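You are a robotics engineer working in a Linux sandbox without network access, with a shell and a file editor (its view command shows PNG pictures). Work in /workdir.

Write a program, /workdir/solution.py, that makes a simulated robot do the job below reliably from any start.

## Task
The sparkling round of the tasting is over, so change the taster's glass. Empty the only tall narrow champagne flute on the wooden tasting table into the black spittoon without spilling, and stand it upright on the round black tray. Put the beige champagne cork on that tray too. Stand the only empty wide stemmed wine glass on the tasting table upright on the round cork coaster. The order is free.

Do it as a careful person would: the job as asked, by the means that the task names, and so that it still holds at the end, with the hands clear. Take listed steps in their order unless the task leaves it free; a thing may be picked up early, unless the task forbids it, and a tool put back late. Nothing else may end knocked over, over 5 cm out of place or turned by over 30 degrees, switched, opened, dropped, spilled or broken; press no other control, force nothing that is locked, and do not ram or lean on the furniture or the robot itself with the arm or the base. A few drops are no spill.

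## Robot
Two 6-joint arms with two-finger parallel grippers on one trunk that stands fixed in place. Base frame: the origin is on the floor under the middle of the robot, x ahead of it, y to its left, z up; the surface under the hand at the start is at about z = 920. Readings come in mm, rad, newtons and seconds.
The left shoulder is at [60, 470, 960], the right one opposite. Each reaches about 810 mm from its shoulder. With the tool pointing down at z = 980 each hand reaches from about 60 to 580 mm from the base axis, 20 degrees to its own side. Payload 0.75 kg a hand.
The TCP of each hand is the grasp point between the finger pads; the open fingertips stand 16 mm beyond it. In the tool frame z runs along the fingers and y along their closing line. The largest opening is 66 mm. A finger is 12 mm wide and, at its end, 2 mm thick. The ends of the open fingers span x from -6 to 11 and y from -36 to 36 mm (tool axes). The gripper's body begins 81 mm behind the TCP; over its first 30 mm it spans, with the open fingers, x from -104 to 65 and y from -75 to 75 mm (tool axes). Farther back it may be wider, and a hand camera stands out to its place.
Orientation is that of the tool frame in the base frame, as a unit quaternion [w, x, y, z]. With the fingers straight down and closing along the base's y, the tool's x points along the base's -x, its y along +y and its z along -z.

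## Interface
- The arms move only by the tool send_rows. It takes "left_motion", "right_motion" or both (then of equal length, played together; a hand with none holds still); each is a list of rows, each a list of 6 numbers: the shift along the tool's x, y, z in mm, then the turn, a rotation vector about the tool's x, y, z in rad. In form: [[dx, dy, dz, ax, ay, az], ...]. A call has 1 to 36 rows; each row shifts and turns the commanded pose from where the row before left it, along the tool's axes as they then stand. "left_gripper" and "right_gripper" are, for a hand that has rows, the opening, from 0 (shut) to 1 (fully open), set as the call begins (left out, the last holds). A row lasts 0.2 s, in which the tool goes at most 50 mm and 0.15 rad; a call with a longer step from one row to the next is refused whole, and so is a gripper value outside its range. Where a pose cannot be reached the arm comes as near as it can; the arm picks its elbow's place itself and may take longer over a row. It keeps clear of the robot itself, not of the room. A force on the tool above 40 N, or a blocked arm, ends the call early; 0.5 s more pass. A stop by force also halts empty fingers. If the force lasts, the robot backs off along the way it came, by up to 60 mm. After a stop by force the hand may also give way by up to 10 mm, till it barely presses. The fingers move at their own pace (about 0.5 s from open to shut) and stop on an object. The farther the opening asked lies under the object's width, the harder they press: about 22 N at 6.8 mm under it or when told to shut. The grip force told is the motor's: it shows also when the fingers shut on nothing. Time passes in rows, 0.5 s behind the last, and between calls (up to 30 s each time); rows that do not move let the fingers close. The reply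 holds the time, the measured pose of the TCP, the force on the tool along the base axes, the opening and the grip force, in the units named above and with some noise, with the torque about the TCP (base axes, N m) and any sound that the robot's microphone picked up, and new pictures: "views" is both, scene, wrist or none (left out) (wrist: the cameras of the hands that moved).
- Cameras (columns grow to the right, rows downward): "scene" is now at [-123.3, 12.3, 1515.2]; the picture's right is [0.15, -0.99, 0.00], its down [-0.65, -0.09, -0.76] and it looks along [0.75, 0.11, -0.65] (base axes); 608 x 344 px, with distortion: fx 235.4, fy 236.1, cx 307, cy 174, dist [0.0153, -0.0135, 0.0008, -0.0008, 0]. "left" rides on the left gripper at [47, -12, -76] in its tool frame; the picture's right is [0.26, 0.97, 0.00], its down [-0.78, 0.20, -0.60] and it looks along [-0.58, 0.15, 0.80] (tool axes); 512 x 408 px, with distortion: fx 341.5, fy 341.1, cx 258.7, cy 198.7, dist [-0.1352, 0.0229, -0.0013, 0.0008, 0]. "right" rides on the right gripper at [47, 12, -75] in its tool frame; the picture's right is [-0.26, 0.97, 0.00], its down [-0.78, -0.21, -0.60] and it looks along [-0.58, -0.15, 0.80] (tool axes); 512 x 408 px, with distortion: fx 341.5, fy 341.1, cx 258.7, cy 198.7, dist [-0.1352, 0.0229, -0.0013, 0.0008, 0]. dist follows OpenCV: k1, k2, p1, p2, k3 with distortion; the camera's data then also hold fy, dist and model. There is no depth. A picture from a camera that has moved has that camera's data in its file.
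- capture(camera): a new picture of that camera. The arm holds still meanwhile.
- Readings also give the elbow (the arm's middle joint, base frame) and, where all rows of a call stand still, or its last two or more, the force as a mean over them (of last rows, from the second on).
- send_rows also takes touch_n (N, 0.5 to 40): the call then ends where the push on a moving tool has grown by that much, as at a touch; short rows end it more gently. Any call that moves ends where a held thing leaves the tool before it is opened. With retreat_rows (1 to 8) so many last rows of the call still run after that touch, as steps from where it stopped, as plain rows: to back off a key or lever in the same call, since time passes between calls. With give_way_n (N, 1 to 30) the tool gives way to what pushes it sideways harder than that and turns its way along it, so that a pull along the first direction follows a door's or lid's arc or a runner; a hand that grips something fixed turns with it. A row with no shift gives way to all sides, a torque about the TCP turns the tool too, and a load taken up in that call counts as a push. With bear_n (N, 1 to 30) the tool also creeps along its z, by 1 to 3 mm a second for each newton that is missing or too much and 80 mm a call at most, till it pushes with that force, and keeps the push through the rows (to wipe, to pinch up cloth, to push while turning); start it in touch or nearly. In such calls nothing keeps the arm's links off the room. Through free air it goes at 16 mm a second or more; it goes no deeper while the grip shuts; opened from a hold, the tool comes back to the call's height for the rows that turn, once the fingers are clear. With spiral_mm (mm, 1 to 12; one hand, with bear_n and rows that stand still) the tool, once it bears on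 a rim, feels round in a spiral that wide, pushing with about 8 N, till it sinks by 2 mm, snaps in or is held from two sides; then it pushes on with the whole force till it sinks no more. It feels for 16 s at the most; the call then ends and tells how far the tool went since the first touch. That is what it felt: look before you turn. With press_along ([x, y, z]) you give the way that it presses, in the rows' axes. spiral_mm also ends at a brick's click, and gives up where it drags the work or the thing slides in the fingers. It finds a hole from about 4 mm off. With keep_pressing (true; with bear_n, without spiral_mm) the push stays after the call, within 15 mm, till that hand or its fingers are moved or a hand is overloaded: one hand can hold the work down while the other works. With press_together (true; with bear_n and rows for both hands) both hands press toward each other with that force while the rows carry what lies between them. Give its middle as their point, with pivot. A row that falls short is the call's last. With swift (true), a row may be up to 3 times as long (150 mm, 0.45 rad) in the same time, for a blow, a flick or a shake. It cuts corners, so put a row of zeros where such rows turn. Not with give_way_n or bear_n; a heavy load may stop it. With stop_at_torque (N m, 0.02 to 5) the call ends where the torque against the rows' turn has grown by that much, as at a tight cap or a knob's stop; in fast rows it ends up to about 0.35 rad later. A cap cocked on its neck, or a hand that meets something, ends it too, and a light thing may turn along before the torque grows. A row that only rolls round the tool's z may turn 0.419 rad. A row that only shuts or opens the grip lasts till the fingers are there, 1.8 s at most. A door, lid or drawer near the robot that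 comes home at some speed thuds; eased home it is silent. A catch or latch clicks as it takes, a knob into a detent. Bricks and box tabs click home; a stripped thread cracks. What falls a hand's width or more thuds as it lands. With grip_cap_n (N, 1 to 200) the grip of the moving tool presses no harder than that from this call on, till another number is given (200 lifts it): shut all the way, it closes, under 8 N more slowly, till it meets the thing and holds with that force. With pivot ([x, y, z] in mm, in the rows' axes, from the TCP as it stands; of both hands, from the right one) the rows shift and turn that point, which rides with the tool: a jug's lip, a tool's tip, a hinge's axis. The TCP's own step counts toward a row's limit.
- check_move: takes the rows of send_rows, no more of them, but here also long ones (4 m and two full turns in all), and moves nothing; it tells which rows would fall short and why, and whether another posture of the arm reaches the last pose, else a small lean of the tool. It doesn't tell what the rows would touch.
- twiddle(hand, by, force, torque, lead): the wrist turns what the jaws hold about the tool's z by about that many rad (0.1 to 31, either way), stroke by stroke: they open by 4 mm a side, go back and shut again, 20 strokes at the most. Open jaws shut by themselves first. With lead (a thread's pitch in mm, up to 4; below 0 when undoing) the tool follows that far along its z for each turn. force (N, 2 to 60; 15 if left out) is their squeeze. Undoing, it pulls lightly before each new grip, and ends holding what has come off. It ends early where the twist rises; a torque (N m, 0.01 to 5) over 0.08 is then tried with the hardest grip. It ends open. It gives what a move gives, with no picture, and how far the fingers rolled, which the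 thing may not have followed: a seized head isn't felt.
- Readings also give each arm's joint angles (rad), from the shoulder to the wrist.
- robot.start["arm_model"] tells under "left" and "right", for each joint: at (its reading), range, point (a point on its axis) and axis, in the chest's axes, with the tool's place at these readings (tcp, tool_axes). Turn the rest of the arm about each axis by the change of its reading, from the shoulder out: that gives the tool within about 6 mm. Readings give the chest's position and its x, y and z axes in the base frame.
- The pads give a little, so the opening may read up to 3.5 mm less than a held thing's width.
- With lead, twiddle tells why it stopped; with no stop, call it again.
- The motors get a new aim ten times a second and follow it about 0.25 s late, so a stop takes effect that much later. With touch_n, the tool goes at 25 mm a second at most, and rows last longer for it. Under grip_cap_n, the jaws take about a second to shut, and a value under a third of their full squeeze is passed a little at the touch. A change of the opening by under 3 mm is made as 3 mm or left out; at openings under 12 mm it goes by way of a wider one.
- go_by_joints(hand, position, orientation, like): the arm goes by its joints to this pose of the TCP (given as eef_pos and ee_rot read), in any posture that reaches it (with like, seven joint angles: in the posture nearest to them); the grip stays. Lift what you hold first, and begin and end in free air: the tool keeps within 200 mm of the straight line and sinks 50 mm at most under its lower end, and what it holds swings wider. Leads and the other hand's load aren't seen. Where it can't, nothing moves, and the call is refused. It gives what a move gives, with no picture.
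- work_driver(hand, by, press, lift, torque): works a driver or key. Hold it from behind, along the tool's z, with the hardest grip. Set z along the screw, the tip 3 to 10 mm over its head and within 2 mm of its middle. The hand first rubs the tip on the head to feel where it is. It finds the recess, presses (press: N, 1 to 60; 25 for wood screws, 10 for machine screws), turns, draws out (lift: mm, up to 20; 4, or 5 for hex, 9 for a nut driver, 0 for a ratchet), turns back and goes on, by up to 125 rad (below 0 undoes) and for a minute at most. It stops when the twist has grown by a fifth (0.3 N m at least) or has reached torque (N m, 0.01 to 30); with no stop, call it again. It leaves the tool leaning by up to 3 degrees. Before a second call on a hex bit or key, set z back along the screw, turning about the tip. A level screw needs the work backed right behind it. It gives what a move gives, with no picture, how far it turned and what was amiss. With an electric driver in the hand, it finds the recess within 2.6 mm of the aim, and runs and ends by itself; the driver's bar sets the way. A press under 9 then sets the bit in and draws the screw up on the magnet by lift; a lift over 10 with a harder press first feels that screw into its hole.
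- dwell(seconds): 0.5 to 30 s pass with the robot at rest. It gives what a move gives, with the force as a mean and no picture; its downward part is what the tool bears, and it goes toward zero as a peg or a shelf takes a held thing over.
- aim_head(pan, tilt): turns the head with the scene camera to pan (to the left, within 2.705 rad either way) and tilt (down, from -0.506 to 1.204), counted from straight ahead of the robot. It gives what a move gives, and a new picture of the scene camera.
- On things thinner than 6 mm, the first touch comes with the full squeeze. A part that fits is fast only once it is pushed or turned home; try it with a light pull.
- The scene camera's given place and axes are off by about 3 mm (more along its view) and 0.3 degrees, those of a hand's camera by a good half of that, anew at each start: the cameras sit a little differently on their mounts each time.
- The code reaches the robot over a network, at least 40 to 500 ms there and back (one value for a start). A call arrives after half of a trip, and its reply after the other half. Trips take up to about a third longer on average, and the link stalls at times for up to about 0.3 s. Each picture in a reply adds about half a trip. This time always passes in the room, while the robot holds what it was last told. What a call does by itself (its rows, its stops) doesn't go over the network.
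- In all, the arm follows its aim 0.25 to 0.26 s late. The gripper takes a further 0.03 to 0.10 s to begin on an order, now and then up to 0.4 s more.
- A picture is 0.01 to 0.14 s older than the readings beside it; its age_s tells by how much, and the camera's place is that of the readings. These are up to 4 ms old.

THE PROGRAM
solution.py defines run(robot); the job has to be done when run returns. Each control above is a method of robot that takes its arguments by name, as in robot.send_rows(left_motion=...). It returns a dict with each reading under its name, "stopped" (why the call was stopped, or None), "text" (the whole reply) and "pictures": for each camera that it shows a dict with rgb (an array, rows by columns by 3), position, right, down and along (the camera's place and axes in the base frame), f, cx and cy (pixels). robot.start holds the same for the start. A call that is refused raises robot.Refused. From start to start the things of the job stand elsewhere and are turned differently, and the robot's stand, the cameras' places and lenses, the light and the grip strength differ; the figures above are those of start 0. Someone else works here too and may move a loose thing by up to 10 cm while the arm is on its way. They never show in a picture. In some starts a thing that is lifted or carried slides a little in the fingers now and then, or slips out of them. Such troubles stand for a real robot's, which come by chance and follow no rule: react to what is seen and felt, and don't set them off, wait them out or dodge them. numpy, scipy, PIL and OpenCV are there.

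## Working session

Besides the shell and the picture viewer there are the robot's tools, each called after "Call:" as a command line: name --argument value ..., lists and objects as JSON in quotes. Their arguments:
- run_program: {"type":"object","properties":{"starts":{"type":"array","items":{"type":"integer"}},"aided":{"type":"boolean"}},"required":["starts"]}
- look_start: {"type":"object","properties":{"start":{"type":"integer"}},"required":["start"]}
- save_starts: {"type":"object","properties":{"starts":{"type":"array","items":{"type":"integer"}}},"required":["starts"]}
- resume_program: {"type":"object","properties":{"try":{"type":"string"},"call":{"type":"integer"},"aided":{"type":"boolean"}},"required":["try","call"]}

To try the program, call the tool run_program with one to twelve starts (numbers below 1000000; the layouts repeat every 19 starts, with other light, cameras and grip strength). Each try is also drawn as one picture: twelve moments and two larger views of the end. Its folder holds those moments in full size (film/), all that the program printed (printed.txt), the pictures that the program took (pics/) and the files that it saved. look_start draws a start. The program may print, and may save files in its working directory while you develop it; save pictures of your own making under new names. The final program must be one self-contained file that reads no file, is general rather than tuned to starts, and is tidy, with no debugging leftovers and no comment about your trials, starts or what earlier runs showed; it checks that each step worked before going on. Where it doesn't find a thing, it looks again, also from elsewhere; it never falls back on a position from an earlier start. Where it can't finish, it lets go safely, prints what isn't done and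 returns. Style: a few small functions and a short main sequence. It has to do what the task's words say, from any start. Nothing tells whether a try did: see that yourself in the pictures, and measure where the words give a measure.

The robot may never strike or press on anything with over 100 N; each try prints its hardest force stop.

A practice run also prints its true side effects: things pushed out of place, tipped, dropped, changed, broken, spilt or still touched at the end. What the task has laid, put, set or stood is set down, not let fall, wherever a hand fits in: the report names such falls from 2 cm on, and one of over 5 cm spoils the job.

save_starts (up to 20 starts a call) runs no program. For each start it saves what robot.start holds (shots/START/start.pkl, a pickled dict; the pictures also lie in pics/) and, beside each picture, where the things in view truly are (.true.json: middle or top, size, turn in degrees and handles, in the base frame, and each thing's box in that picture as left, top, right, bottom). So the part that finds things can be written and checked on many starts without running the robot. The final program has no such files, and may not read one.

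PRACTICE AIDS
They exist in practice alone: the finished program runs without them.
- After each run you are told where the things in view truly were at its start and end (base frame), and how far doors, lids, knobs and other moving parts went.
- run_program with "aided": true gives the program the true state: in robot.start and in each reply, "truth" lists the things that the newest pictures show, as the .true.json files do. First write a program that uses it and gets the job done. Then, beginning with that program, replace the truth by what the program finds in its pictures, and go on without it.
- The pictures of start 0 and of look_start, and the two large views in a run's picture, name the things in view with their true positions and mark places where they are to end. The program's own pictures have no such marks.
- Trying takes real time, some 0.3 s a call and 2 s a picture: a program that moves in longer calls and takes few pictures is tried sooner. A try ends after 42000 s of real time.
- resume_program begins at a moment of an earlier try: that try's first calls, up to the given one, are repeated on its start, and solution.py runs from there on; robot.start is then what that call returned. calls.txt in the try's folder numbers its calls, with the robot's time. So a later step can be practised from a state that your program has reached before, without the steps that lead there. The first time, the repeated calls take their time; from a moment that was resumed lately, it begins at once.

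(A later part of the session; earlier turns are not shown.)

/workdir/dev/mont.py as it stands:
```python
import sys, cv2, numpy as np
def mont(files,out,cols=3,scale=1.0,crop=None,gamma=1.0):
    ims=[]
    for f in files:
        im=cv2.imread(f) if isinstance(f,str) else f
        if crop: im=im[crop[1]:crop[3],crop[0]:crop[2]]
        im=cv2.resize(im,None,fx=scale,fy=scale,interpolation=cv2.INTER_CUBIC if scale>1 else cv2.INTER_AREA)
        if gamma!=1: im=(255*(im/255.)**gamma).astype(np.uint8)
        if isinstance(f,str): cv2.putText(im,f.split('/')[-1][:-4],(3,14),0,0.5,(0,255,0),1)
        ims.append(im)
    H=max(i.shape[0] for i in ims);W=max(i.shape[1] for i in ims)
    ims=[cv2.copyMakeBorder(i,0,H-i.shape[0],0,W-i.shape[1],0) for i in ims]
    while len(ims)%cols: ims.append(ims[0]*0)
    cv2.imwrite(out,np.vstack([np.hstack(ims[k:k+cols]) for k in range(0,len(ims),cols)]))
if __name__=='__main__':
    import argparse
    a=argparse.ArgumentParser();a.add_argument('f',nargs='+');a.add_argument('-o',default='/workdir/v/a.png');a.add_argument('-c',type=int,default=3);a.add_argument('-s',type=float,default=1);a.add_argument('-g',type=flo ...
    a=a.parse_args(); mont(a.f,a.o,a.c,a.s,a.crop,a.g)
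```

```bash
cd /workdir; ls; ls src dev runs; wc -l src/* dev/*.py; cat src/a_head.py src/b_arm.py
```

```text
dev
pics
runs
shots
solution.py
src
start0
v
dev:
aided_jobs.py
ba.py
base0.py
caltest.py
common.py
fit.py
held.py
lib.py
lines.py
mont.py
plantest.py
servo.py
show.py

runs:
002_start0
003_start18
003_start9
004_start9
005_start9
008_start0
009_start0
010_start1
010_start2
010_start3
010_start4

src:
a_head.py
b_arm.py
c_plan.py
d_view.py
e_find.py
   82 src/a_head.py
  114 src/b_arm.py
  179 src/c_plan.py
  126 src/d_view.py
   69 src/e_find.py
   82 dev/aided_jobs.py
   76 dev/ba.py
   53 dev/base0.py
   12 dev/caltest.py
   72 dev/common.py
   47 dev/fit.py
    8 dev/held.py
   15 dev/lib.py
   53 dev/lines.py
   18 dev/mont.py
   23 dev/plantest.py
   28 dev/servo.py
   13 dev/show.py
 1070 total
"""Changes the taster's glass: empties the flute into the spittoon, puts flute and cork on the
tray, and stands the empty wine glass on the coaster. Units are mm and rad, in the base frame."""
from collections import namedtuple
from functools import cached_property
from itertools import product

import cv2
import numpy as np
from scipy.spatial.transform import Rotation

X, Y, Z = 0, 1, 2
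TABLE = 920.0
rad = np.radians

# Outlines of the things, all of them round: (height above the foot, radius).
SHAPE = {name: np.array(points, float) for name, points in {
    "glass": [(0, 37), (2, 37), (5, 14), (12, 5), (25, 3.8), (70, 4), (84, 5.5), (92, 12.5), (98, 21),
              (110, 32), (125, 39), (145, 42.5), (175, 39.5), (212, 32)],
    "flute": [(0, 34), (2, 34), (5, 13), (12, 5), (25, 3.8), (60, 3.8), (74, 5), (80, 8), (88, 13),
              (100, 20), (120, 26.5), (150, 29), (185, 27), (217, 23.5)],
    "cork": [(0, 13.5), (28, 11.5), (30, 16), (43, 16), (48, 11)],
    "spittoon": [(0, 54), (20, 63), (55, 69), (90, 62), (122, 47), (145, 53), (167, 68)],
    "tray": [(0, 135), (24, 145)],
    "coaster": [(0, 50), (6, 50)],
}.items()}
FLOOR = {"tray": 4.0, "coaster": 6.0}

# How each thing is taken (grip height, tool pitches, sign of the wrist's bend) and where it goes.
Job = namedtuple("Job", "height pitches branches target")
JOBS = {"flute": Job(64, (18,), (1, -1), "tray"),
        "glass": Job(70, (12,), (1, -1), "coaster"),
        "cork": Job(36, (50, 65, 80), (1,), "tray")}


class Trouble(Exception):
    """A step did not work."""


# ---------------------------------------------------------------- poses (stacks of 4 x 4 matrices)

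def turn(axis, angle):
    pose = np.zeros(np.shape(angle) + (4, 4)) + np.eye(4)
    i, j = (axis + 1) % 3, (axis + 2) % 3
    pose[..., i, i] = pose[..., j, j] = np.cos(angle)
    pose[..., j, i], pose[..., i, j] = np.sin(angle), -np.sin(angle)
    return pose


def shift(x=0.0, y=0.0, z=0.0):
    vector = np.stack(np.broadcast_arrays(x, y, z), -1)
    pose = np.zeros(vector.shape[:-1] + (4, 4)) + np.eye(4)
    pose[..., :3, 3] = vector
    return pose


def tool(point, heading, pitch):
    """The tool's pose at a point, pointing along heading and down by pitch, its jaws level."""
    return shift(*point) @ turn(Z, heading) @ turn(Y, pitch + np.pi / 2)


def place_points(poses, points):
    return points @ np.swapaxes(poses[..., :3, :3], -1, -2) + poses[..., None, :3, 3]


def step_between(a, b):
    """Shift and rotation vector that lead from pose a to pose b, in the axes of a."""
    step = np.linalg.inv(a) @ b
    return step[..., :3, 3], Rotation.from_matrix(step[..., :3, :3]).as_rotvec()


def line(*stops):
    """Closely spaced poses on straight lines through the given ones."""
    poses = [stops[0][None]]
    for a, b in zip(stops, stops[1:]):
        move, spin = step_between(a, b)
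        share = np.linspace(0, 1, 2 + int(max(np.linalg.norm(move) / 20, np.linalg.norm(spin) / 0.1)))[1:]
        steps = shift(*np.outer(move, share))
        steps[:, :3, :3] = Rotation.from_rotvec(np.outer(share, spin)).as_matrix()
        poses.append(a @ steps)
    return np.concatenate(poses)


# ---------------------------------------------------------------- the arms

UPPER_ARM, FOREARM, HAND = 305.9, 300.0, 200.0
JOINTS = [0, 1, 3, 4, 5, 6]
JOINT_ZERO = np.array([0, 0.196 - np.pi / 2, -0.196, 0, 0, 0])
FRICTION = np.array([5, 13, 8, 6, 6, 6]) * 1e-3
PARKED = {1: np.array([0, -1.85, 1.35, 0, 1.3, 0]), -1: np.array([0, -1.85, 1.9, 0, -0.6, 0])}


class Arm:
    """One arm. Its poses and joint angles are true ones: the readings plus calibrated offsets."""

    def __init__(self, robot, name):
        self.robot, self.name = robot, name
        self.side = 1 if name == "left" else -1
        self.shoulder = np.array([60.0, 470.0 * self.side, 960.0])
        self.sign = np.array([-self.side, 1, 1, -self.side, 1, -self.side])
        self.limits = np.array(robot.start["arm_model"][name]["range"])[JOINTS].T + JOINT_ZERO
        self.offset, self.sag, self.trend = np.zeros((3, 6))
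        self.edges = []
        self.read(robot.start)
        self.aim = self.fk(self.reading)

    def read(self, reply):
        self.reading = np.array(reply[self.name + "_joint angles"])[JOINTS] * self.sign + JOINT_ZERO
        self.width = reply[self.name + "_width"]

    @property
    def joints(self):
        return self.reading + self.offset

    @property
    def pose(self):
        return self.fk(self.joints)

    @property
    def branch(self):
        return 1 if self.reading[4] > 0 else -1

    def links(self, q):
        """Frames of the upper arm, the forearm and the tool."""
        q = np.moveaxis(q, -1, 0)
        upper = shift(*self.shoulder) @ turn(Z, q[0]) @ turn(Y, q[1])
        fore = upper @ shift(UPPER_ARM) @ turn(Y, q[2])
        wrist = fore @ shift(FOREARM) @ turn(X, q[3]) @ turn(Y, q[4]) @ turn(X, q[5])
        return upper, fore, wrist @ shift(HAND) @ turn(Y, np.pi / 2)

    def fk(self, q):
        return self.links(q)[2]

    def wrist(self, poses):
        return poses[..., :3, 3] - HAND * poses[..., :3, 2] - self.shoulder

    def ik(self, poses, branch):
        """Joint angles for the poses; the elbow comes out straight where they are too far away."""
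        x, y, z = np.moveaxis(self.wrist(poses), -1, 0)
        cosine = (x * x + y * y + z * z - UPPER_ARM ** 2 - FOREARM ** 2) / (2 * UPPER_ARM * FOREARM)
        waist, elbow = np.arctan2(y, x), np.arccos(cosine.clip(-1, 1))
        shoulder = -np.arctan2(z, np.hypot(x, y)) - np.arctan2(FOREARM * np.sin(elbow),
                                                               UPPER_ARM + FOREARM * np.cos(elbow))
        rest = turn(Y, -shoulder - elbow) @ turn(Z, -waist) @ poses @ turn(Y, -np.pi / 2)
        return np.stack([waist, shoulder, elbow,
                         np.arctan2(branch * rest[..., 1, 0], -branch * rest[..., 2, 0]),
                         branch * np.arccos(rest[..., 0, 0].clip(-1, 1)),
                         np.arctan2(branch * rest[..., 0, 1], branch * rest[..., 0, 2])], -1)

    def within_reach(self, poses):
        """The poses, drawn level toward the shoulder where they are too far from it."""
        wrist = self.wrist(poses)
        allowed = np.sqrt((590.0 ** 2 - wrist[..., 2] ** 2).clip(1))
        pull = np.minimum(allowed / np.hypot(wrist[..., 0], wrist[..., 1]) - 1, 0)
        return shift(pull * wrist[..., 0], pull * wrist[..., 1]) @ poses

    def send(self, rows, **options):
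        reply = self.robot.send_rows(**{self.name + "_motion": rows}, **options)
        self.read(reply)
        if reply["stopped"]:
            self.aim, self.sag, self.trend = self.fk(self.reading), np.zeros(6), np.zeros(6)
            raise Trouble(f"the {self.name} arm was stopped: {reply['stopped']}")
        return reply

    def follow(self, path, pace=1.0):
        """Goes along a path of joint angles, gently at both ends, leading each joint by its friction."""
        path = np.vstack([self.joints, path])
        travel = np.linalg.norm(np.diff(self.fk(path)[:, :3, 3], axis=0), axis=1)
        ticks = np.cumsum(np.r_[0, np.maximum(travel / 30, np.abs(np.diff(path, axis=0)).max(1) / 0.09)])
        count = np.arange(1, int(ticks[-1] / pace) + 4)
        progress = np.cumsum(np.minimum(np.minimum(count, count[::-1]), 3))
        timed = np.column_stack([np.interp(ticks[-1] * progress / progress[-1], ticks, q) for q in path.T])
        rows = []
        for before, q in zip(np.vstack([path[0], timed]), timed):
            self.trend = np.clip(self.trend + (q - before) / 0.002, -1, 1)
            aim = self.fk(q - self.offset + self.sag + FRICTION * self.trend)
            move, spin = step_between(self.aim, aim)
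            parts = 1 + int(max(np.linalg.norm(move) / 49, np.linalg.norm(spin) / 0.147))
            rows += [[*Rotation.from_rotvec(-spin * i / parts).apply(move / parts), *spin / parts]
                     for i in range(parts)]
            self.aim = aim
        for first in range(0, len(rows), 36):
            self.send(np.array(rows[first:first + 36]).tolist())
        self.sag = np.clip(self.sag + path[-1] - self.joints, -0.08, 0.08)

    def glide(self, goal, pace=1.0, tolerance=np.inf):
        """Goes straight to a pose and corrects until the tool is within tolerance of it."""
        for _ in range(4):
            self.follow(self.ik(line(self.pose, goal)[1:], self.branch), pace)
            move, spin = step_between(self.pose, goal)
            if max(np.linalg.norm(move), np.linalg.norm(spin) * 120) < tolerance:
                return

    def grip(self, opening):
        self.send([[0.0] * 6] * 4, **{self.name + "_gripper": opening})
```

```bash
cd /workdir; cat src/c_plan.py src/d_view.py
```

```text
# ---------------------------------------------------------------- planning

STAND_OFF, OVERHEAD, LIFT = 85.0, TABLE + 310, 45.0
POUR_TILTS = rad(np.arange(0, 121, 5))
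HAND_BOXES = [((-6, 11), (33, 38), (-15, 16)), ((-15, 22), (33, 50), (-50, -40)),
              ((-25, 45), (0, 75), (-111, -81)), ((45, 65), (0, 30), (-95, -72)),
              ((-104, -50), (0, 24), (-130, -81)), ((-36, 36), (0, 42), (-235, -140))]

# A way to handle a thing: the arm, the sign of the wrist's bend, the side to which the hand is
# turned out of the arm's plane (which keeps the wrist bent), and the thing's pose in the tool frame.
Way = namedtuple("Way", "name arm branch side grip")


def box_points(box):
    points = np.array(list(product(*(np.linspace(a, b, 2 + (b - a) // 36) for a, b in box))))
    return np.unique(np.vstack([points, points * [1, -1, 1]]), axis=0)


def ring_points(rings, count):
    angles = np.linspace(0, 2 * np.pi, count, endpoint=False)
    return np.array([(r * np.cos(a), r * np.sin(a), z) for z, r in rings for a in angles])


HAND_POINTS = np.vstack([box_points(box) for box in HAND_BOXES])
FOREARM_POINTS = ring_points([(along, 36) for along in range(90, 331, 40)], 4)[:, ::-1]


def obstacles(world, without=()):
    """Upright hollow cylinders (x, y, inner radius, outer radius, top) round all that is in the way."""
    known = [(*world[name][:2], shape[0, 1] - 3 if name == "tray" else -1, shape[:, 1].max(),
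              world[name][2] + shape[-1, 0]) for name, shape in SHAPE.items() if name not in without]
    return np.array(known + world["clutter"])


def risk(margin):
    return np.where(margin > 2, np.exp(-margin.clip(0) / 10), np.inf)


def joint_cost(arm, paths):
    """For paths of joint angles: how near they come to limits, a straight elbow or a straight wrist."""
    margins = [150 * (np.minimum(paths - arm.limits[0], arm.limits[1] - paths).min(-1) - 0.1),
               120 * (np.abs(paths[..., 4]) - 0.12), 100 * (paths[..., 2] - 0.15), 100 * (2.7 - paths[..., 2]),
               200 * (0.8 - np.abs(np.diff(paths, axis=-2)).max(-1))]
    return sum(risk(margin.min(-1)) for margin in margins)


def crowding(arm, path, blocks, load=np.zeros((0, 3))):
    """How near the forearm, the hand and its load come to the obstacles along one path."""
    _, fore, hand = arm.links(path)
    points = np.hstack([place_points(fore, FOREARM_POINTS), place_points(hand, np.vstack([HAND_POINTS, load]))])
    x, y, z = points.reshape(-1, 3).T
    total = 0.0
    for cx, cy, inner, outer, top in blocks:
        near = (z < top + 60) & (np.abs(x - cx) < outer + 60) & (np.abs(y - cy) < outer + 60)
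        if near.any():
            radius = np.hypot(x[near] - cx, y[near] - cy)
            aside = np.maximum(radius - outer, inner - radius).clip(0)
            total += risk(np.hypot(aside, (z[near] - top).clip(0)).min())
    return total


def ranked(way, options, hazard):
    """The possible ones among equally long sequences of poses, as (cost, poses), cheapest first."""
    paths = way.arm.ik(options, way.branch)
    costs = joint_cost(way.arm, paths)
    best = np.inf
    for i in np.argsort(costs):
        costs[i] = costs[i] + hazard(paths[i]) if costs[i] < best + 0.3 else np.inf
        best = min(best, costs[i])
    return [(costs[i], options[i]) for i in np.argsort(costs) if costs[i] < np.inf]


def headings(way, point):
    reach = point[:2] - way.arm.shoulder[:2]
    return np.arctan2(reach[1], reach[0]) + way.side * rad(np.arange(0, 91, 6))


def approach(way, grasps):
    """For each grasp: down from overhead to a stand-off (the seventh pose), then along the fingers."""
    arm, inward = way.arm, grasps[:, None] @ shift(z=np.linspace(-STAND_OFF, 0, 4))
    rise = (OVERHEAD - inward[:, :1, 2, 3]) * np.linspace(1, 0, 7)[:-1]
    column = arm.ik(arm.within_reach(shift(z=rise) @ inward[:, :1]), way.branch)
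    column[..., 4] = column[..., 4].clip(*arm.limits[:, 4] + [0.3, -0.3])
    return np.hstack([arm.fk(column), inward])


def approach_hazard(arm, world, name):
    others, everything = obstacles(world, [name, "coaster"]), obstacles(world, ["coaster"])
    return lambda path: crowding(arm, path[:7], everything) + crowding(arm, path[7:], others)


def holding(point, heading, grip):
    """The tool's pose for which the thing in it stands upright at the point."""
    return shift(*point) @ turn(Z, heading) @ np.linalg.inv(grip)


def load_points(name, grip):
    shape = SHAPE[name]
    heights = np.linspace(0, shape[-1, 0], 9)
    return place_points(grip, ring_points(zip(heights, np.interp(heights, *shape.T)), 10))


def pick_options(way, world):
    point = world[way.name]
    options = approach(way, holding(point, headings(way, point), way.grip))
    return ranked(way, options, approach_hazard(way.arm, world, way.name))


def pour_options(way, world):
    """Sequences that tilt the flute sideways about its lip, the lip over the spittoon's mouth."""
    (length, lip), spittoon = SHAPE["flute"][-1], world["spittoon"]
    tilts = np.degrees(POUR_TILTS)
    short = np.interp(tilts, [0, 20, 40, 90, 120], [115, 60, 18, 12, 4])
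    above = np.interp(tilts, [0, 20, 40, 50, 60, 75, 90, 120], [125, 125, 98, 74, 56, 38, 24, 22])
    options = [shift(*spittoon) @ turn(Z, heading) @ shift(0, -lean * short, SHAPE["spittoon"][-1, 0] + above)
               @ turn(X, -lean * POUR_TILTS) @ shift(0, -lean * lip, -length) @ np.linalg.inv(way.grip)
               for lean in (1, -1) for heading in headings(way, spittoon)]
    others, load = obstacles(world, ["flute", "spittoon"]), load_points("flute", way.grip)
    return ranked(way, np.array(options), lambda path: crowding(way.arm, path[::2], others, load))


def place_options(way, world, target):
    """Approach sequences, to be run backward after setting the thing down on a free spot of the target."""
    spots = np.zeros((1, 3))
    if target == "tray":
        spots = np.vstack([spots, ring_points([(0, 40)], 6), ring_points([(0, 75)], 12)])
    others, load = obstacles(world, [way.name, "coaster"]), load_points(way.name, way.grip)
    found = []
    for spot in spots + world[target] + [0, 0, FLOOR[target]]:
        leaving = approach_hazard(way.arm, {**world, way.name: spot}, way.name)
        found += ranked(way, approach(way, holding(spot, headings(way, spot), way.grip)),
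                        lambda path: leaving(path) + crowding(way.arm, path[-1:], others, load))[:3]
    return sorted(found, key=lambda option: option[0])


def carry_route(way, world, goal):
    """(cost, legs of joint angles) for taking the thing upright to a tool pose: up, across and down."""
    arm, start = way.arm, way.arm.pose
    others, load = obstacles(world, [way.name]), load_points(way.name, way.grip)
    sideways = np.cross(goal[:3, 3] - start[:3, 3], [0, 0, 1]) / max(np.linalg.norm((goal - start)[:2, 3]), 1)
    routes = []
    for height, bow in product((LIFT, 70, 110, 200, 255), (0, 70, -70, 140, -140)):
        up, over = (shift(z=max(TABLE + height - (pose @ way.grip)[2, 3], 0)) @ pose for pose in (start, goal))
        across = line(up, over)
        across = shift(*np.outer(bow * sideways, np.sin(np.linspace(0, np.pi, len(across))))) @ across
        legs = [arm.ik(arm.within_reach(leg), way.branch) for leg in (line(start, up), across, line(over, goal))]
        legs[-1][-1] = arm.ik(goal, way.branch)
        cost = joint_cost(arm, np.vstack(legs)) + height / 1500 + abs(bow) / 2000
        routes.append((cost + crowding(arm, np.vstack(legs), others, load) if cost < np.inf else cost, legs))
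    return min(routes, key=lambda route: route[0])


def plan_job(arms, world, name):
    """(cost, way, where the thing ends) of the best way to do one job."""
    job, best = JOBS[name], (np.inf, None, None)
    for arm, branch, side, pitch in product(arms, job.branches, (1, -1), job.pitches):
        way = Way(name, arm, branch, side, np.linalg.inv(tool((-2, 0, job.height), 0, rad(pitch))))
        cost = 0.0
        for stage in [pick_options] + [pour_options] * (name == "flute"):
            if cost < best[0]:
                cost += min([option[0] for option in stage(way, world)] + [np.inf])
        places = place_options(way, world, job.target) if cost < best[0] else []
        if places and cost + places[0][0] < best[0]:
            best = (cost + places[0][0], way, (places[0][1][-1] @ way.grip)[:3, 3])
    return best


def plan_order(arms, world, names):
    """(cost, order) in which the things stand least in each other's way."""
    best = (np.inf if names else 0.0, list(names))
    for name in names:
        cost, _, spot = plan_job(arms, world, name)
        if cost < best[0]:
            rest, order = plan_order(arms, {**world, name: spot}, [other for other in names if other != name])
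            if cost + rest < best[0] - 0.05:
                best = (cost + rest, [name] + order)
    return best


# ---------------------------------------------------------------- pictures and calibration

UNSEEN = -999


class View:
    """A picture with its camera; a hand's camera is placed by that arm's calibration."""

    def __init__(self, picture, arm=None, hiding=()):
        self.rgb, self.arm = np.asarray(picture["rgb"], np.uint8), arm
        self.lens = np.array([[picture["f"], 0, picture["cx"]], [0, picture["fy"], picture["cy"]], [0, 0, 1]])
        self.distortion = np.array(picture["dist"], float)
        self.mount = np.eye(4)
        self.mount[:3] = np.transpose([picture[key] for key in ("right", "down", "along", "position")])
        self.clear = np.ones(self.rgb.shape[:2], np.uint8)
        if arm:
            self.reading = arm.reading
            self.mount = np.linalg.inv(arm.fk(arm.reading)) @ self.mount
            self.clear[self.fingers(arm.width)] = 0
        for points in hiding:
            pixels = self.project(points)
            if (pixels[:, 0] != UNSEEN).any():
                cv2.fillConvexPoly(self.clear, cv2.convexHull(pixels[pixels[:, 0] != UNSEEN].astype(np.int32)), 0)
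        self.clear = cv2.erode(self.clear, np.ones((7, 7)))

    @property
    def pose(self):
        return self.arm.fk(self.reading + self.arm.offset) @ self.mount if self.arm else self.mount

    def project(self, points):
        """Pixels of the points; UNSEEN for those that lie behind the camera or far to its side."""
        pose = self.pose
        x, y, z = np.moveaxis((points - pose[:3, 3]) @ pose[:3, :3], -1, 0)
        x, y = x / z.clip(1), y / z.clip(1)
        (k1, k2, p1, p2, _), rr = self.distortion, x * x + y * y
        scale = 1 + k1 * rr + k2 * rr * rr + 2 * (p1 * y + p2 * x)
        pixels = np.stack([x * scale + p2 * rr, y * scale + p1 * rr], -1) * np.diag(self.lens)[:2] + self.lens[:2, 2]
        return np.where((rr < 3)[..., None], pixels, UNSEEN)

    def rays(self, pixels):
        """Unit rays through the pixels, in the camera's axes."""
        flat = cv2.undistortPoints(np.array(pixels, float).reshape(-1, 1, 2), self.lens, self.distortion)[:, 0]
        return unit(np.c_[flat, np.ones(len(flat))]).reshape(np.shape(pixels)[:-1] + (3,))

    def fingers(self, width):
        """Mask of the pixels that show the camera's own hand."""
        rays = self.rays(np.dstack(np.indices(self.clear.shape)[::-1])) @ self.mount[:3, :3].T
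        mask = np.zeros(self.clear.shape, bool)
        for x in (22, 12, -8):
            _, y, z = np.moveaxis(self.mount[:3, 3] + rays * (x - self.mount[0, 3]) / rays[..., :1].clip(max=-1e-3), -1, 0)
            mask |= (z < (18 if x < 20 else -25)) & (np.abs(y) > width / 2 - 1) & (np.abs(y) < width / 2 + 22 - z)
        return mask

    def sample(self, image, pixels):
        flat = pixels.reshape(len(pixels), -1, 2).astype(np.float32)
        return cv2.remap(image, flat, None, cv2.INTER_LINEAR).reshape(pixels.shape[:-1] + image.shape[2:])

    @cached_property
    def edges(self):
        """Per pixel the cosine and sine of twice the edge's direction, weak edges fading to zero."""
        image = cv2.GaussianBlur((255 * (self.rgb / 255) ** 0.7).astype(np.float32), (0, 0), 0.6)
        gx, gy = cv2.Scharr(image, -1, 1, 0) / 32, cv2.Scharr(image, -1, 0, 1) / 32
        xx, yy, xy = (cv2.GaussianBlur(part.mean(2), (0, 0), 1.0) for part in (gx * gx, gy * gy, gx * gy))
        return np.dstack([yy - xx, -2 * xy]) / (xx + yy + 1.5 ** 2)[..., None]

    @cached_property
    def tones(self):
        """Per pixel log brightness, warmth and greenness against the table's; None if no table is seen."""
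        r, g, b = np.log(cv2.GaussianBlur(self.rgb.astype(np.float32), (0, 0), 0.7) + 6).transpose(2, 0, 1)
        tones = np.dstack([(r + g + b) / 3, r - b, g - (r + b) / 2])
        pixels = self.project(grid((450, 0, TABLE), (180, 450, 0), 10))
        table = self.sample(tones, pixels)[self.sample(self.clear, pixels) > 0]
        return tones - np.median(table, 0) if len(table) > 100 else None

    def straight_edges(self):
        """Straight edges as pairs of unit rays to their ends, in the camera's axes, and their lengths."""
        grey = (255 * (cv2.cvtColor(self.rgb, cv2.COLOR_RGB2GRAY) / 255) ** 0.6).astype(np.uint8)
        found = cv2.createLineSegmentDetector().detect(cv2.undistort(grey, self.lens, self.distortion))[0]
        ends = np.zeros((1, 2, 2)) if found is None else found.reshape(-1, 2, 2)
        lengths = np.linalg.norm(ends[:, 0] - ends[:, 1], axis=1)
        rays = unit(np.dstack([ends, np.ones((len(ends), 2))]) @ np.linalg.inv(self.lens).T)
        keep = (lengths > 18) & (self.sample(self.clear, self.project(place_points(self.pose, 99 * rays.sum(1)))) > 0)
        return rays[keep], lengths[keep]


def grid(centre, spans, step):
    axes = [c + np.arange(-(span // step), span // step + 1) * step for c, span in zip(centre, spans)]
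    return np.stack(np.meshgrid(*axes, indexing="ij"), -1).reshape(-1, 3)


def unit(vectors):
    return vectors / np.linalg.norm(vectors, axis=-1, keepdims=True)


def calibrate(arm):
    """Finds the joint offsets for which the edges in the arm's pictures run along the room's axes."""
    prior = np.diag(rad([0.7, 0.4, 0.4, 3, 3, 3]) ** -2.0)
    arm.offset = np.zeros(6)
    for slack in np.geomspace(0.06, 0.004, 24):
        normal, gradient = prior.copy(), prior @ arm.offset
        for view, rays, lengths in arm.edges:
            rays = rays @ view.pose[:3, :3].T
            planes = unit(np.cross(rays[:, 0], rays[:, 1]))
            gain = 1 / np.sqrt(1 - unit(rays.sum(1)) ** 2).clip(0.25)
            axis = np.abs(planes * gain).argmin(1)
            gain = np.choose(axis, gain.T)
            miss, slope = np.choose(axis, planes.T) * gain, np.cross(planes, np.eye(3)[axis]) * gain[:, None]
            noise = np.hypot(slack, 0.35 / lengths)
            weight = 1 / (noise + miss ** 2 / (4 * noise)) ** 2
            evidence = slope.T @ (slope * weight[:, None])
            discount = np.linalg.inv(np.eye(3) + evidence * rad(0.35) ** 2)
            q = view.reading + arm.offset
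            axes = step_between(arm.fk(q), arm.fk(q + 1e-4 * np.eye(6)))[1] @ arm.fk(q)[:3, :3].T / 1e-4
            normal += axes @ discount @ evidence @ axes.T
            gradient += axes @ discount @ slope.T @ (weight * miss)
        arm.offset = arm.offset - np.linalg.solve(normal, gradient)


def hand_view(arm):
    """Takes a picture with the hand's camera, and refines the arm's calibration by it."""
    view = View(arm.send([[0.0] * 6], views="wrist")["pictures"][arm.name], arm)
    arm.edges.append((view, *view.straight_edges()))
    calibrate(arm)
    return view
```

```bash
cd /workdir; cat src/e_find.py dev/aided_jobs.py dev/lib.py dev/show.py
```

```text
# ---------------------------------------------------------------- finding the things

# What a thing shows: heights of its side outline and of its round edges, points (height, radius)
# of its body, and the bounds of the body's brightness, warmth and greenness against the table.
Look = namedtuple("Look", "sides rings body low high")
LOOKS = {
    "glass": Look(np.r_[20:80:15, 92:210:9], (1, 212), [(110, 8), (125, 15)], (-9, -9, -0.25), (9, 9, 9)),
    "flute": Look(np.r_[25:70:20, 88:215:9], (1, 217), [(112, 10), (135, 14)], (0.7, -1, -0.25), (9, -0.05, 0.25)),
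    "cork": Look(np.r_[3:27:5, 32:44:4], (0, 44), [(12, 4), (36, 7)], (0.5, -0.45, -0.02), (9, 0.7, 0.3)),
    "spittoon": Look(np.r_[5:165:10], (167,), [(40, 40), (80, 40), (150, 35)], (-9, -9, -0.13), (1.0, -0.18, 0.03)),
    "tray": Look(np.r_[:0], (24,), [(4, 50), (4, 105)], (0.15, -0.75, -0.12), (1.0, -0.18, 0.03)),
    "coaster": Look(np.r_[:0], (4,), [(6, 15), (6, 40)], (0.6, -0.65, -0.03), (9, 0.4, 0.25)),
}


def outline(name, poses, eye):
    """Points of a thing's outline as seen from the eye, and points a little farther along it."""
    look, shape = LOOKS[name], SHAPE[name]
    x, y, z = np.einsum("nji,nj->in", poses[:, :3, :3], eye - poses[:, :3, 3])[..., None]
    around = np.linspace(0, 2 * np.pi, 24, endpoint=False)
    both = []
    for nudge in (-0.5, 0.5):
        heights = look.sides + 3 * nudge
        radii = np.interp(heights, *shape.T)
        slopes = (np.interp(heights + 5, *shape.T) - np.interp(heights - 5, *shape.T)) / 10 * (name != "cork")
        grazing = np.arccos(((radii - slopes * (heights - z)) / np.hypot(x, y)).clip(-1, 1))
        angles = np.arctan2(y, x) + np.hstack([grazing, -grazing, 0 * x + np.tile(around + nudge / 9, len(look.rings))])
        heights = np.r_[heights, heights, np.repeat(look.rings, len(around))]
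        radii = np.interp(heights, *shape.T)
        both.append(place_points(poses, np.dstack([radii * np.cos(angles), radii * np.sin(angles), heights + 0 * angles])))
    return both


def colour_match(view, name, poses):
    """The share of the thing's visible body that has its colour."""
    look = LOOKS[name]
    if view.tones is None:
        return np.ones(len(poses))
    pixels = view.project(place_points(poses, ring_points(look.body, 6)))
    tones, seen = view.sample(view.tones, pixels), view.sample(view.clear, pixels)
    return (((tones > look.low) & (tones < look.high)).all(-1) * seen).sum(1).clip(0.01) / seen.sum(1).clip(0.01)


def evidence(view, name, poses, coloured=True):
    """For each pose: about 0.3 to 0.8 if the thing shows there, below 0 if not, 0 if the place is hidden."""
    poses = poses.astype(np.float32)
    colour = colour_match(view, name, poses) if coloured else np.ones(len(poses))
    scores = np.full(len(poses), -0.15)
    likely = np.flatnonzero(colour > 0.4)
    for part in np.array_split(likely, 1 + len(likely) // 1000) if len(likely) else []:
        a, b = (view.project(points) for points in outline(name, poses[part], view.pose[:3, 3]))
        (u, v), middle = np.moveaxis(b - a, -1, 0), (a + b) / 2
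        edges = view.sample(view.edges, middle)
        along = (edges[..., 0] * (u * u - v * v) + edges[..., 1] * 2 * u * v) / (u * u + v * v + 1e-9)
        scores[part] = ((along.clip(0) ** 3 * colour[part, None] - 0.15) * view.sample(view.clear, middle)).mean(1)
    return scores


def best_place(view, name, centre, spans, step, coloured=True):
    """(evidence, foot point) of the best fit near a point, searched from coarse to fine."""
    while True:
        points = grid(centre, spans, step)
        scores = evidence(view, name, shift(*points.T), coloured)
        centre = points[scores.argmax()]
        if step < 1:
            return scores.max(), centre
        spans, step = np.minimum(spans, step), step / 3


import pickle
np.set_printoptions(precision=1, suppress=True, linewidth=200)
KEY={'champagne flute':'flute','spittoon':'spittoon','round tray':'tray','champagne cork':'cork','white wine glass':'glass','coaster':'coaster'}
OUT=[]; LOG=[]; TRUTH={}
class Tap:
    def __init__(s,robot): s.robot=robot; s.start=robot.start; s.Refused=robot.Refused; s.tag='start'; s.held=''; s.note('start',{},robot.start)
    def note(s,name,kw,r):
        for t in r.get('truth',[]):
            if t['name'] in KEY:
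                n=KEY[t['name']]
                if n in TRUTH and n!=s.held and np.linalg.norm(np.subtract(t['centre'],TRUTH[n]['centre']))>8: print('EVENT',len(LOG),s.tag,n,TRUTH[n]['centre'],t['centre'],t['tilt'])
                TRUTH[n]=t
        LOG.append((s.tag,name,kw,r))
    def __getattr__(s,name):
        def f(**kw):
            r=getattr(s.robot,name)(**kw); s.note(name,kw,r); return r
        return f
def tw(name): t=TRUTH[name]; return np.r_[t['centre'][:2],t['foot_top_z'][0]]
def survey(robot,world,tag):
    robot.tag=tag; robot.aim_head(pan=0.1,tilt=0.7)
    for n in SHAPE:
        world[n]=tw(n)
def show(arm,tag,name):
    arm.robot.tag=tag; v=hand_view(arm); r=LOG[-1][3]; t=TRUTH[name]; h=arm.name
    if tag.split()[-1] in('at','lifted','poured','above','down'): OUT.append(f"{tag.split()[-1]} {(np.linalg.inv(arm.pose)@np.r_[t['centre'],1])[:3].round()} t{t['tilt']} w{arm.width}")
def swing(arm,goal): arm.follow(np.linspace(arm.joints,goal,30)[1:])
def park(arm,branch):
    swing(arm,PARKED[arm.branch])
    if arm.branch!=branch: swing(arm,PARKED[branch])
def looks(arm):
    s=arm.side; park(arm,1)
    for i,q in enumerate(((-15,-128,100,0,55,160),(-50,-120,95,0,50,160),(-60,-100,68,35,95,-45))):
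        swing(arm,rad(q)*[s,1,1,s,1,s]); arm.robot.tag=f'look{i}'; hand_view(arm)
    park(arm,1)
def carry(way,world,options,key):
    best=min(((c+r[0],r[1],o) for c,o in options[:6] for r in [carry_route(way,world,key(o))]),key=lambda x:x[0])
    for leg in best[1]:
        if np.abs(leg[-1]-leg[0]).max()>0.01: way.arm.follow(leg,0.6)
    return best[2]
def set_down(arm,goal):
    arm.glide(shift(z=14)@goal,0.4,1.5); lag=0;o=[]
    for i in range(12):
        z=arm.pose[2,3]; aim=goal.copy(); aim[2,3]=z-3; arm.glide(aim,0.4); drop=z-arm.pose[2,3]; lag=max(0,lag+2.2-drop)
        o.append((round(float(arm.pose[2,3]-goal[2,3]),1),LOG[-1][3][arm.name+'_wrist_force'][2]))
        if lag>4: break
    OUT.append(f'z {o[-1][0]}/{tw(arm.robot.held)[2]}')
def job(robot,arms,world,name):
    cost,way,_=plan_job(arms,world,name); arm=way.arm
    OUT.append(f'{name} {arm.name[0]}{way.branch}')
    park(arm,way.branch)
    for _ in range(3):
        poses=pick_options(way,world)[0][1]; path=arm.ik(poses,way.branch); old=world[name]
        swing(arm,path[0]); survey(robot,world,name+' over')
        if np.linalg.norm(old-world[name])<10: break
    arm.follow(path[:7]); arm.glide(poses[6],tolerance=2); show(arm,name+' standoff',name)
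    arm.glide(poses[-1]@shift(z=-45),.5,2); show(arm,name+' near',name)
    goal=shift(*(tw(name)-world[name]))@poses[-1]
    arm.glide(goal,.5,1.5); show(arm,name+' at',name)
    robot.held=name; arm.grip(0); show(arm,name+' shut',name)
    arm.glide(shift(z=LIFT)@goal,.4); show(arm,name+' lifted',name)
    world['held']=name
    if name=='flute':
        poses=carry(way,world,pour_options(way,world),lambda o:o[0]); arm.glide(poses[0],.5,3); show(arm,'before pour',name); survey(robot,world,'before pour')
        path=arm.ik(poses,way.branch)
        arm.follow(path[:9],.6); arm.glide(poses[8],.5,2)
        arm.follow(path[9:],.3)
        arm.send([[0.]*6]*8); arm.follow(path[::-1],.7); show(arm,'poured',name)
    poses=carry(way,world,place_options(way,world,JOBS[name].target),lambda o:shift(z=LIFT-FLOOR[JOBS[name].target])@o[-1])
    survey(robot,world,name+' over target'); show(arm,name+' above',name)
    set_down(arm,poses[-1]); show(arm,name+' down',name)
    arm.grip(1); robot.held=''; arm.glide(poses[6],.5); show(arm,name+' released',name); print('  ',' '.join(OUT),'err',tw(name)-(poses[-1]@way.grip)[:3,3]); OUT.clear()
    arm.follow(arm.ik(poses[6::-1],way.branch)); park(arm,arm.branch); world['held']=''; survey(robot,world,name+' done')
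def run(robot):
    robot=Tap(robot)
    try:
        arms=[Arm(robot,'left'),Arm(robot,'right')]
        for a in arms: looks(a)
        world={'clutter':[(*t['centre'][:2],-1,27,987) for t in robot.start['truth'] if t['name']=='aroma jar']}
        survey(robot,world,'survey')
        for n in plan_order(arms,world,list(JOBS))[1]: job(robot,arms,world,n)
    except Trouble as e: print('TROUBLE',len(LOG)-1,robot.tag,OUT,e); robot.tag='trouble'; robot.send_rows(left_motion=[[0]*6]*5,right_motion=[[0]*6]*5,views='both'); print(TRUTH[robot.held or 'cork'])
    finally: pickle.dump(LOG,open('log.pkl','wb'))
import sys,time,pickle; sys.path.insert(0,'/workdir/dev')
import common as C
from mont import mont
import os
exec(''.join(open(f'/workdir/src/{f}.py').read() for f in ('a_head','b_arm','c_plan','d_view','e_find') if os.path.exists(f'/workdir/src/{f}.py')))
class Fake: pass
def log(run):
    import glob
    return pickle.load(open(glob.glob(f'/workdir/runs/{run}*/log.pkl')[0],'rb'))
def arms_of(start):
    r=Fake(); r.start=start; return {h:Arm(r,h) for h in('left','right')}
def read_pose(r,h):
    p,R=C.pose(r,h); T=np.eye(4); T[:3,:3]=R; T[:3,3]=p; return T
KEY={'champagne flute':'flute','spittoon':'spittoon','round tray':'tray','champagne cork':'cork','white wine glass':'glass','coaster':'coaster'}
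def truths(r): return {KEY[t['name']]:t for t in r.get('truth',[]) if t['name'] in KEY}
from lib import *
import argparse,re
a=argparse.ArgumentParser();a.add_argument('run');a.add_argument('pat');a.add_argument('-k',default='left|right');a.add_argument('-c',type=int,default=3);a.add_argument('-s',type=float,default=1);a.add_argument('-g',type=float,default=1);a.add_argument('-o',default='/workdir/v/a.png');a.add_argument('--crop',type=int,nargs=4)
a=a.parse_args(); ims=[]
for run in a.run.split(','):
  for i,(tag,name,kw,r) in enumerate(log(run)):
    if re.search(a.pat,tag):
        for k,p in r.get('pictures',{}).items():
            if re.search(a.k,k):
                im=p['rgb'][:,:,::-1].copy()
                if a.crop: im=im[a.crop[1]:a.crop[3],a.crop[0]:a.crop[2]].copy()
                cv2.putText(im,f'{run} {i} {tag}',(3,12),0,.45,(0,255,0)); ims.append(im)
mont(ims,a.o,a.c,a.s,None,a.g)
```

```bash
cd /workdir/dev; cat mont.py; python show.py 010_start1,010_start2,010_start3,010_start4 '^survey' -k scene -c 2 -s 1.5 -o /workdir/v/a.png; python show.py 010_start1,010_start2 '^look[01]' -c 4 -s 0.95 -o /workdir/v/b.png
```

```text
import sys, cv2, numpy as np
def mont(files,out,cols=3,scale=1.0,crop=None,gamma=1.0):
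    ims=[]
    for f in files:
        im=cv2.imread(f) if isinstance(f,str) else f
        if crop: im=im[crop[1]:crop[3],crop[0]:crop[2]]
        im=cv2.resize(im,None,fx=scale,fy=scale,interpolation=cv2.INTER_CUBIC if scale>1 else cv2.INTER_AREA)
        if gamma!=1: im=(255*(im/255.)**gamma).astype(np.uint8)
        if isinstance(f,str): cv2.putText(im,f.split('/')[-1][:-4],(3,14),0,0.5,(0,255,0),1)
        ims.append(im)
    H=max(i.shape[0] for i in ims);W=max(i.shape[1] for i in ims)
    ims=[cv2.copyMakeBorder(i,0,H-i.shape[0],0,W-i.shape[1],0) for i in ims]
    while len(ims)%cols: ims.append(ims[0]*0)
    cv2.imwrite(out,np.vstack([np.hstack(ims[k:k+cols]) for k in range(0,len(ims),cols)]))
if __name__=='__main__':
    import argparse
    a=argparse.ArgumentParser();a.add_argument('f',nargs='+');a.add_argument('-o',default='/workdir/v/a.png');a.add_argument('-c',type=int,default=3);a.add_argument('-s',type=float,default=1);a.add_argument('-g',type=float,default=1);a.add_argument('--crop',type=int,nargs=4)
    a=a.parse_args(); mont(a.f,a.o,a.c,a.s,a.crop,a.g)
```

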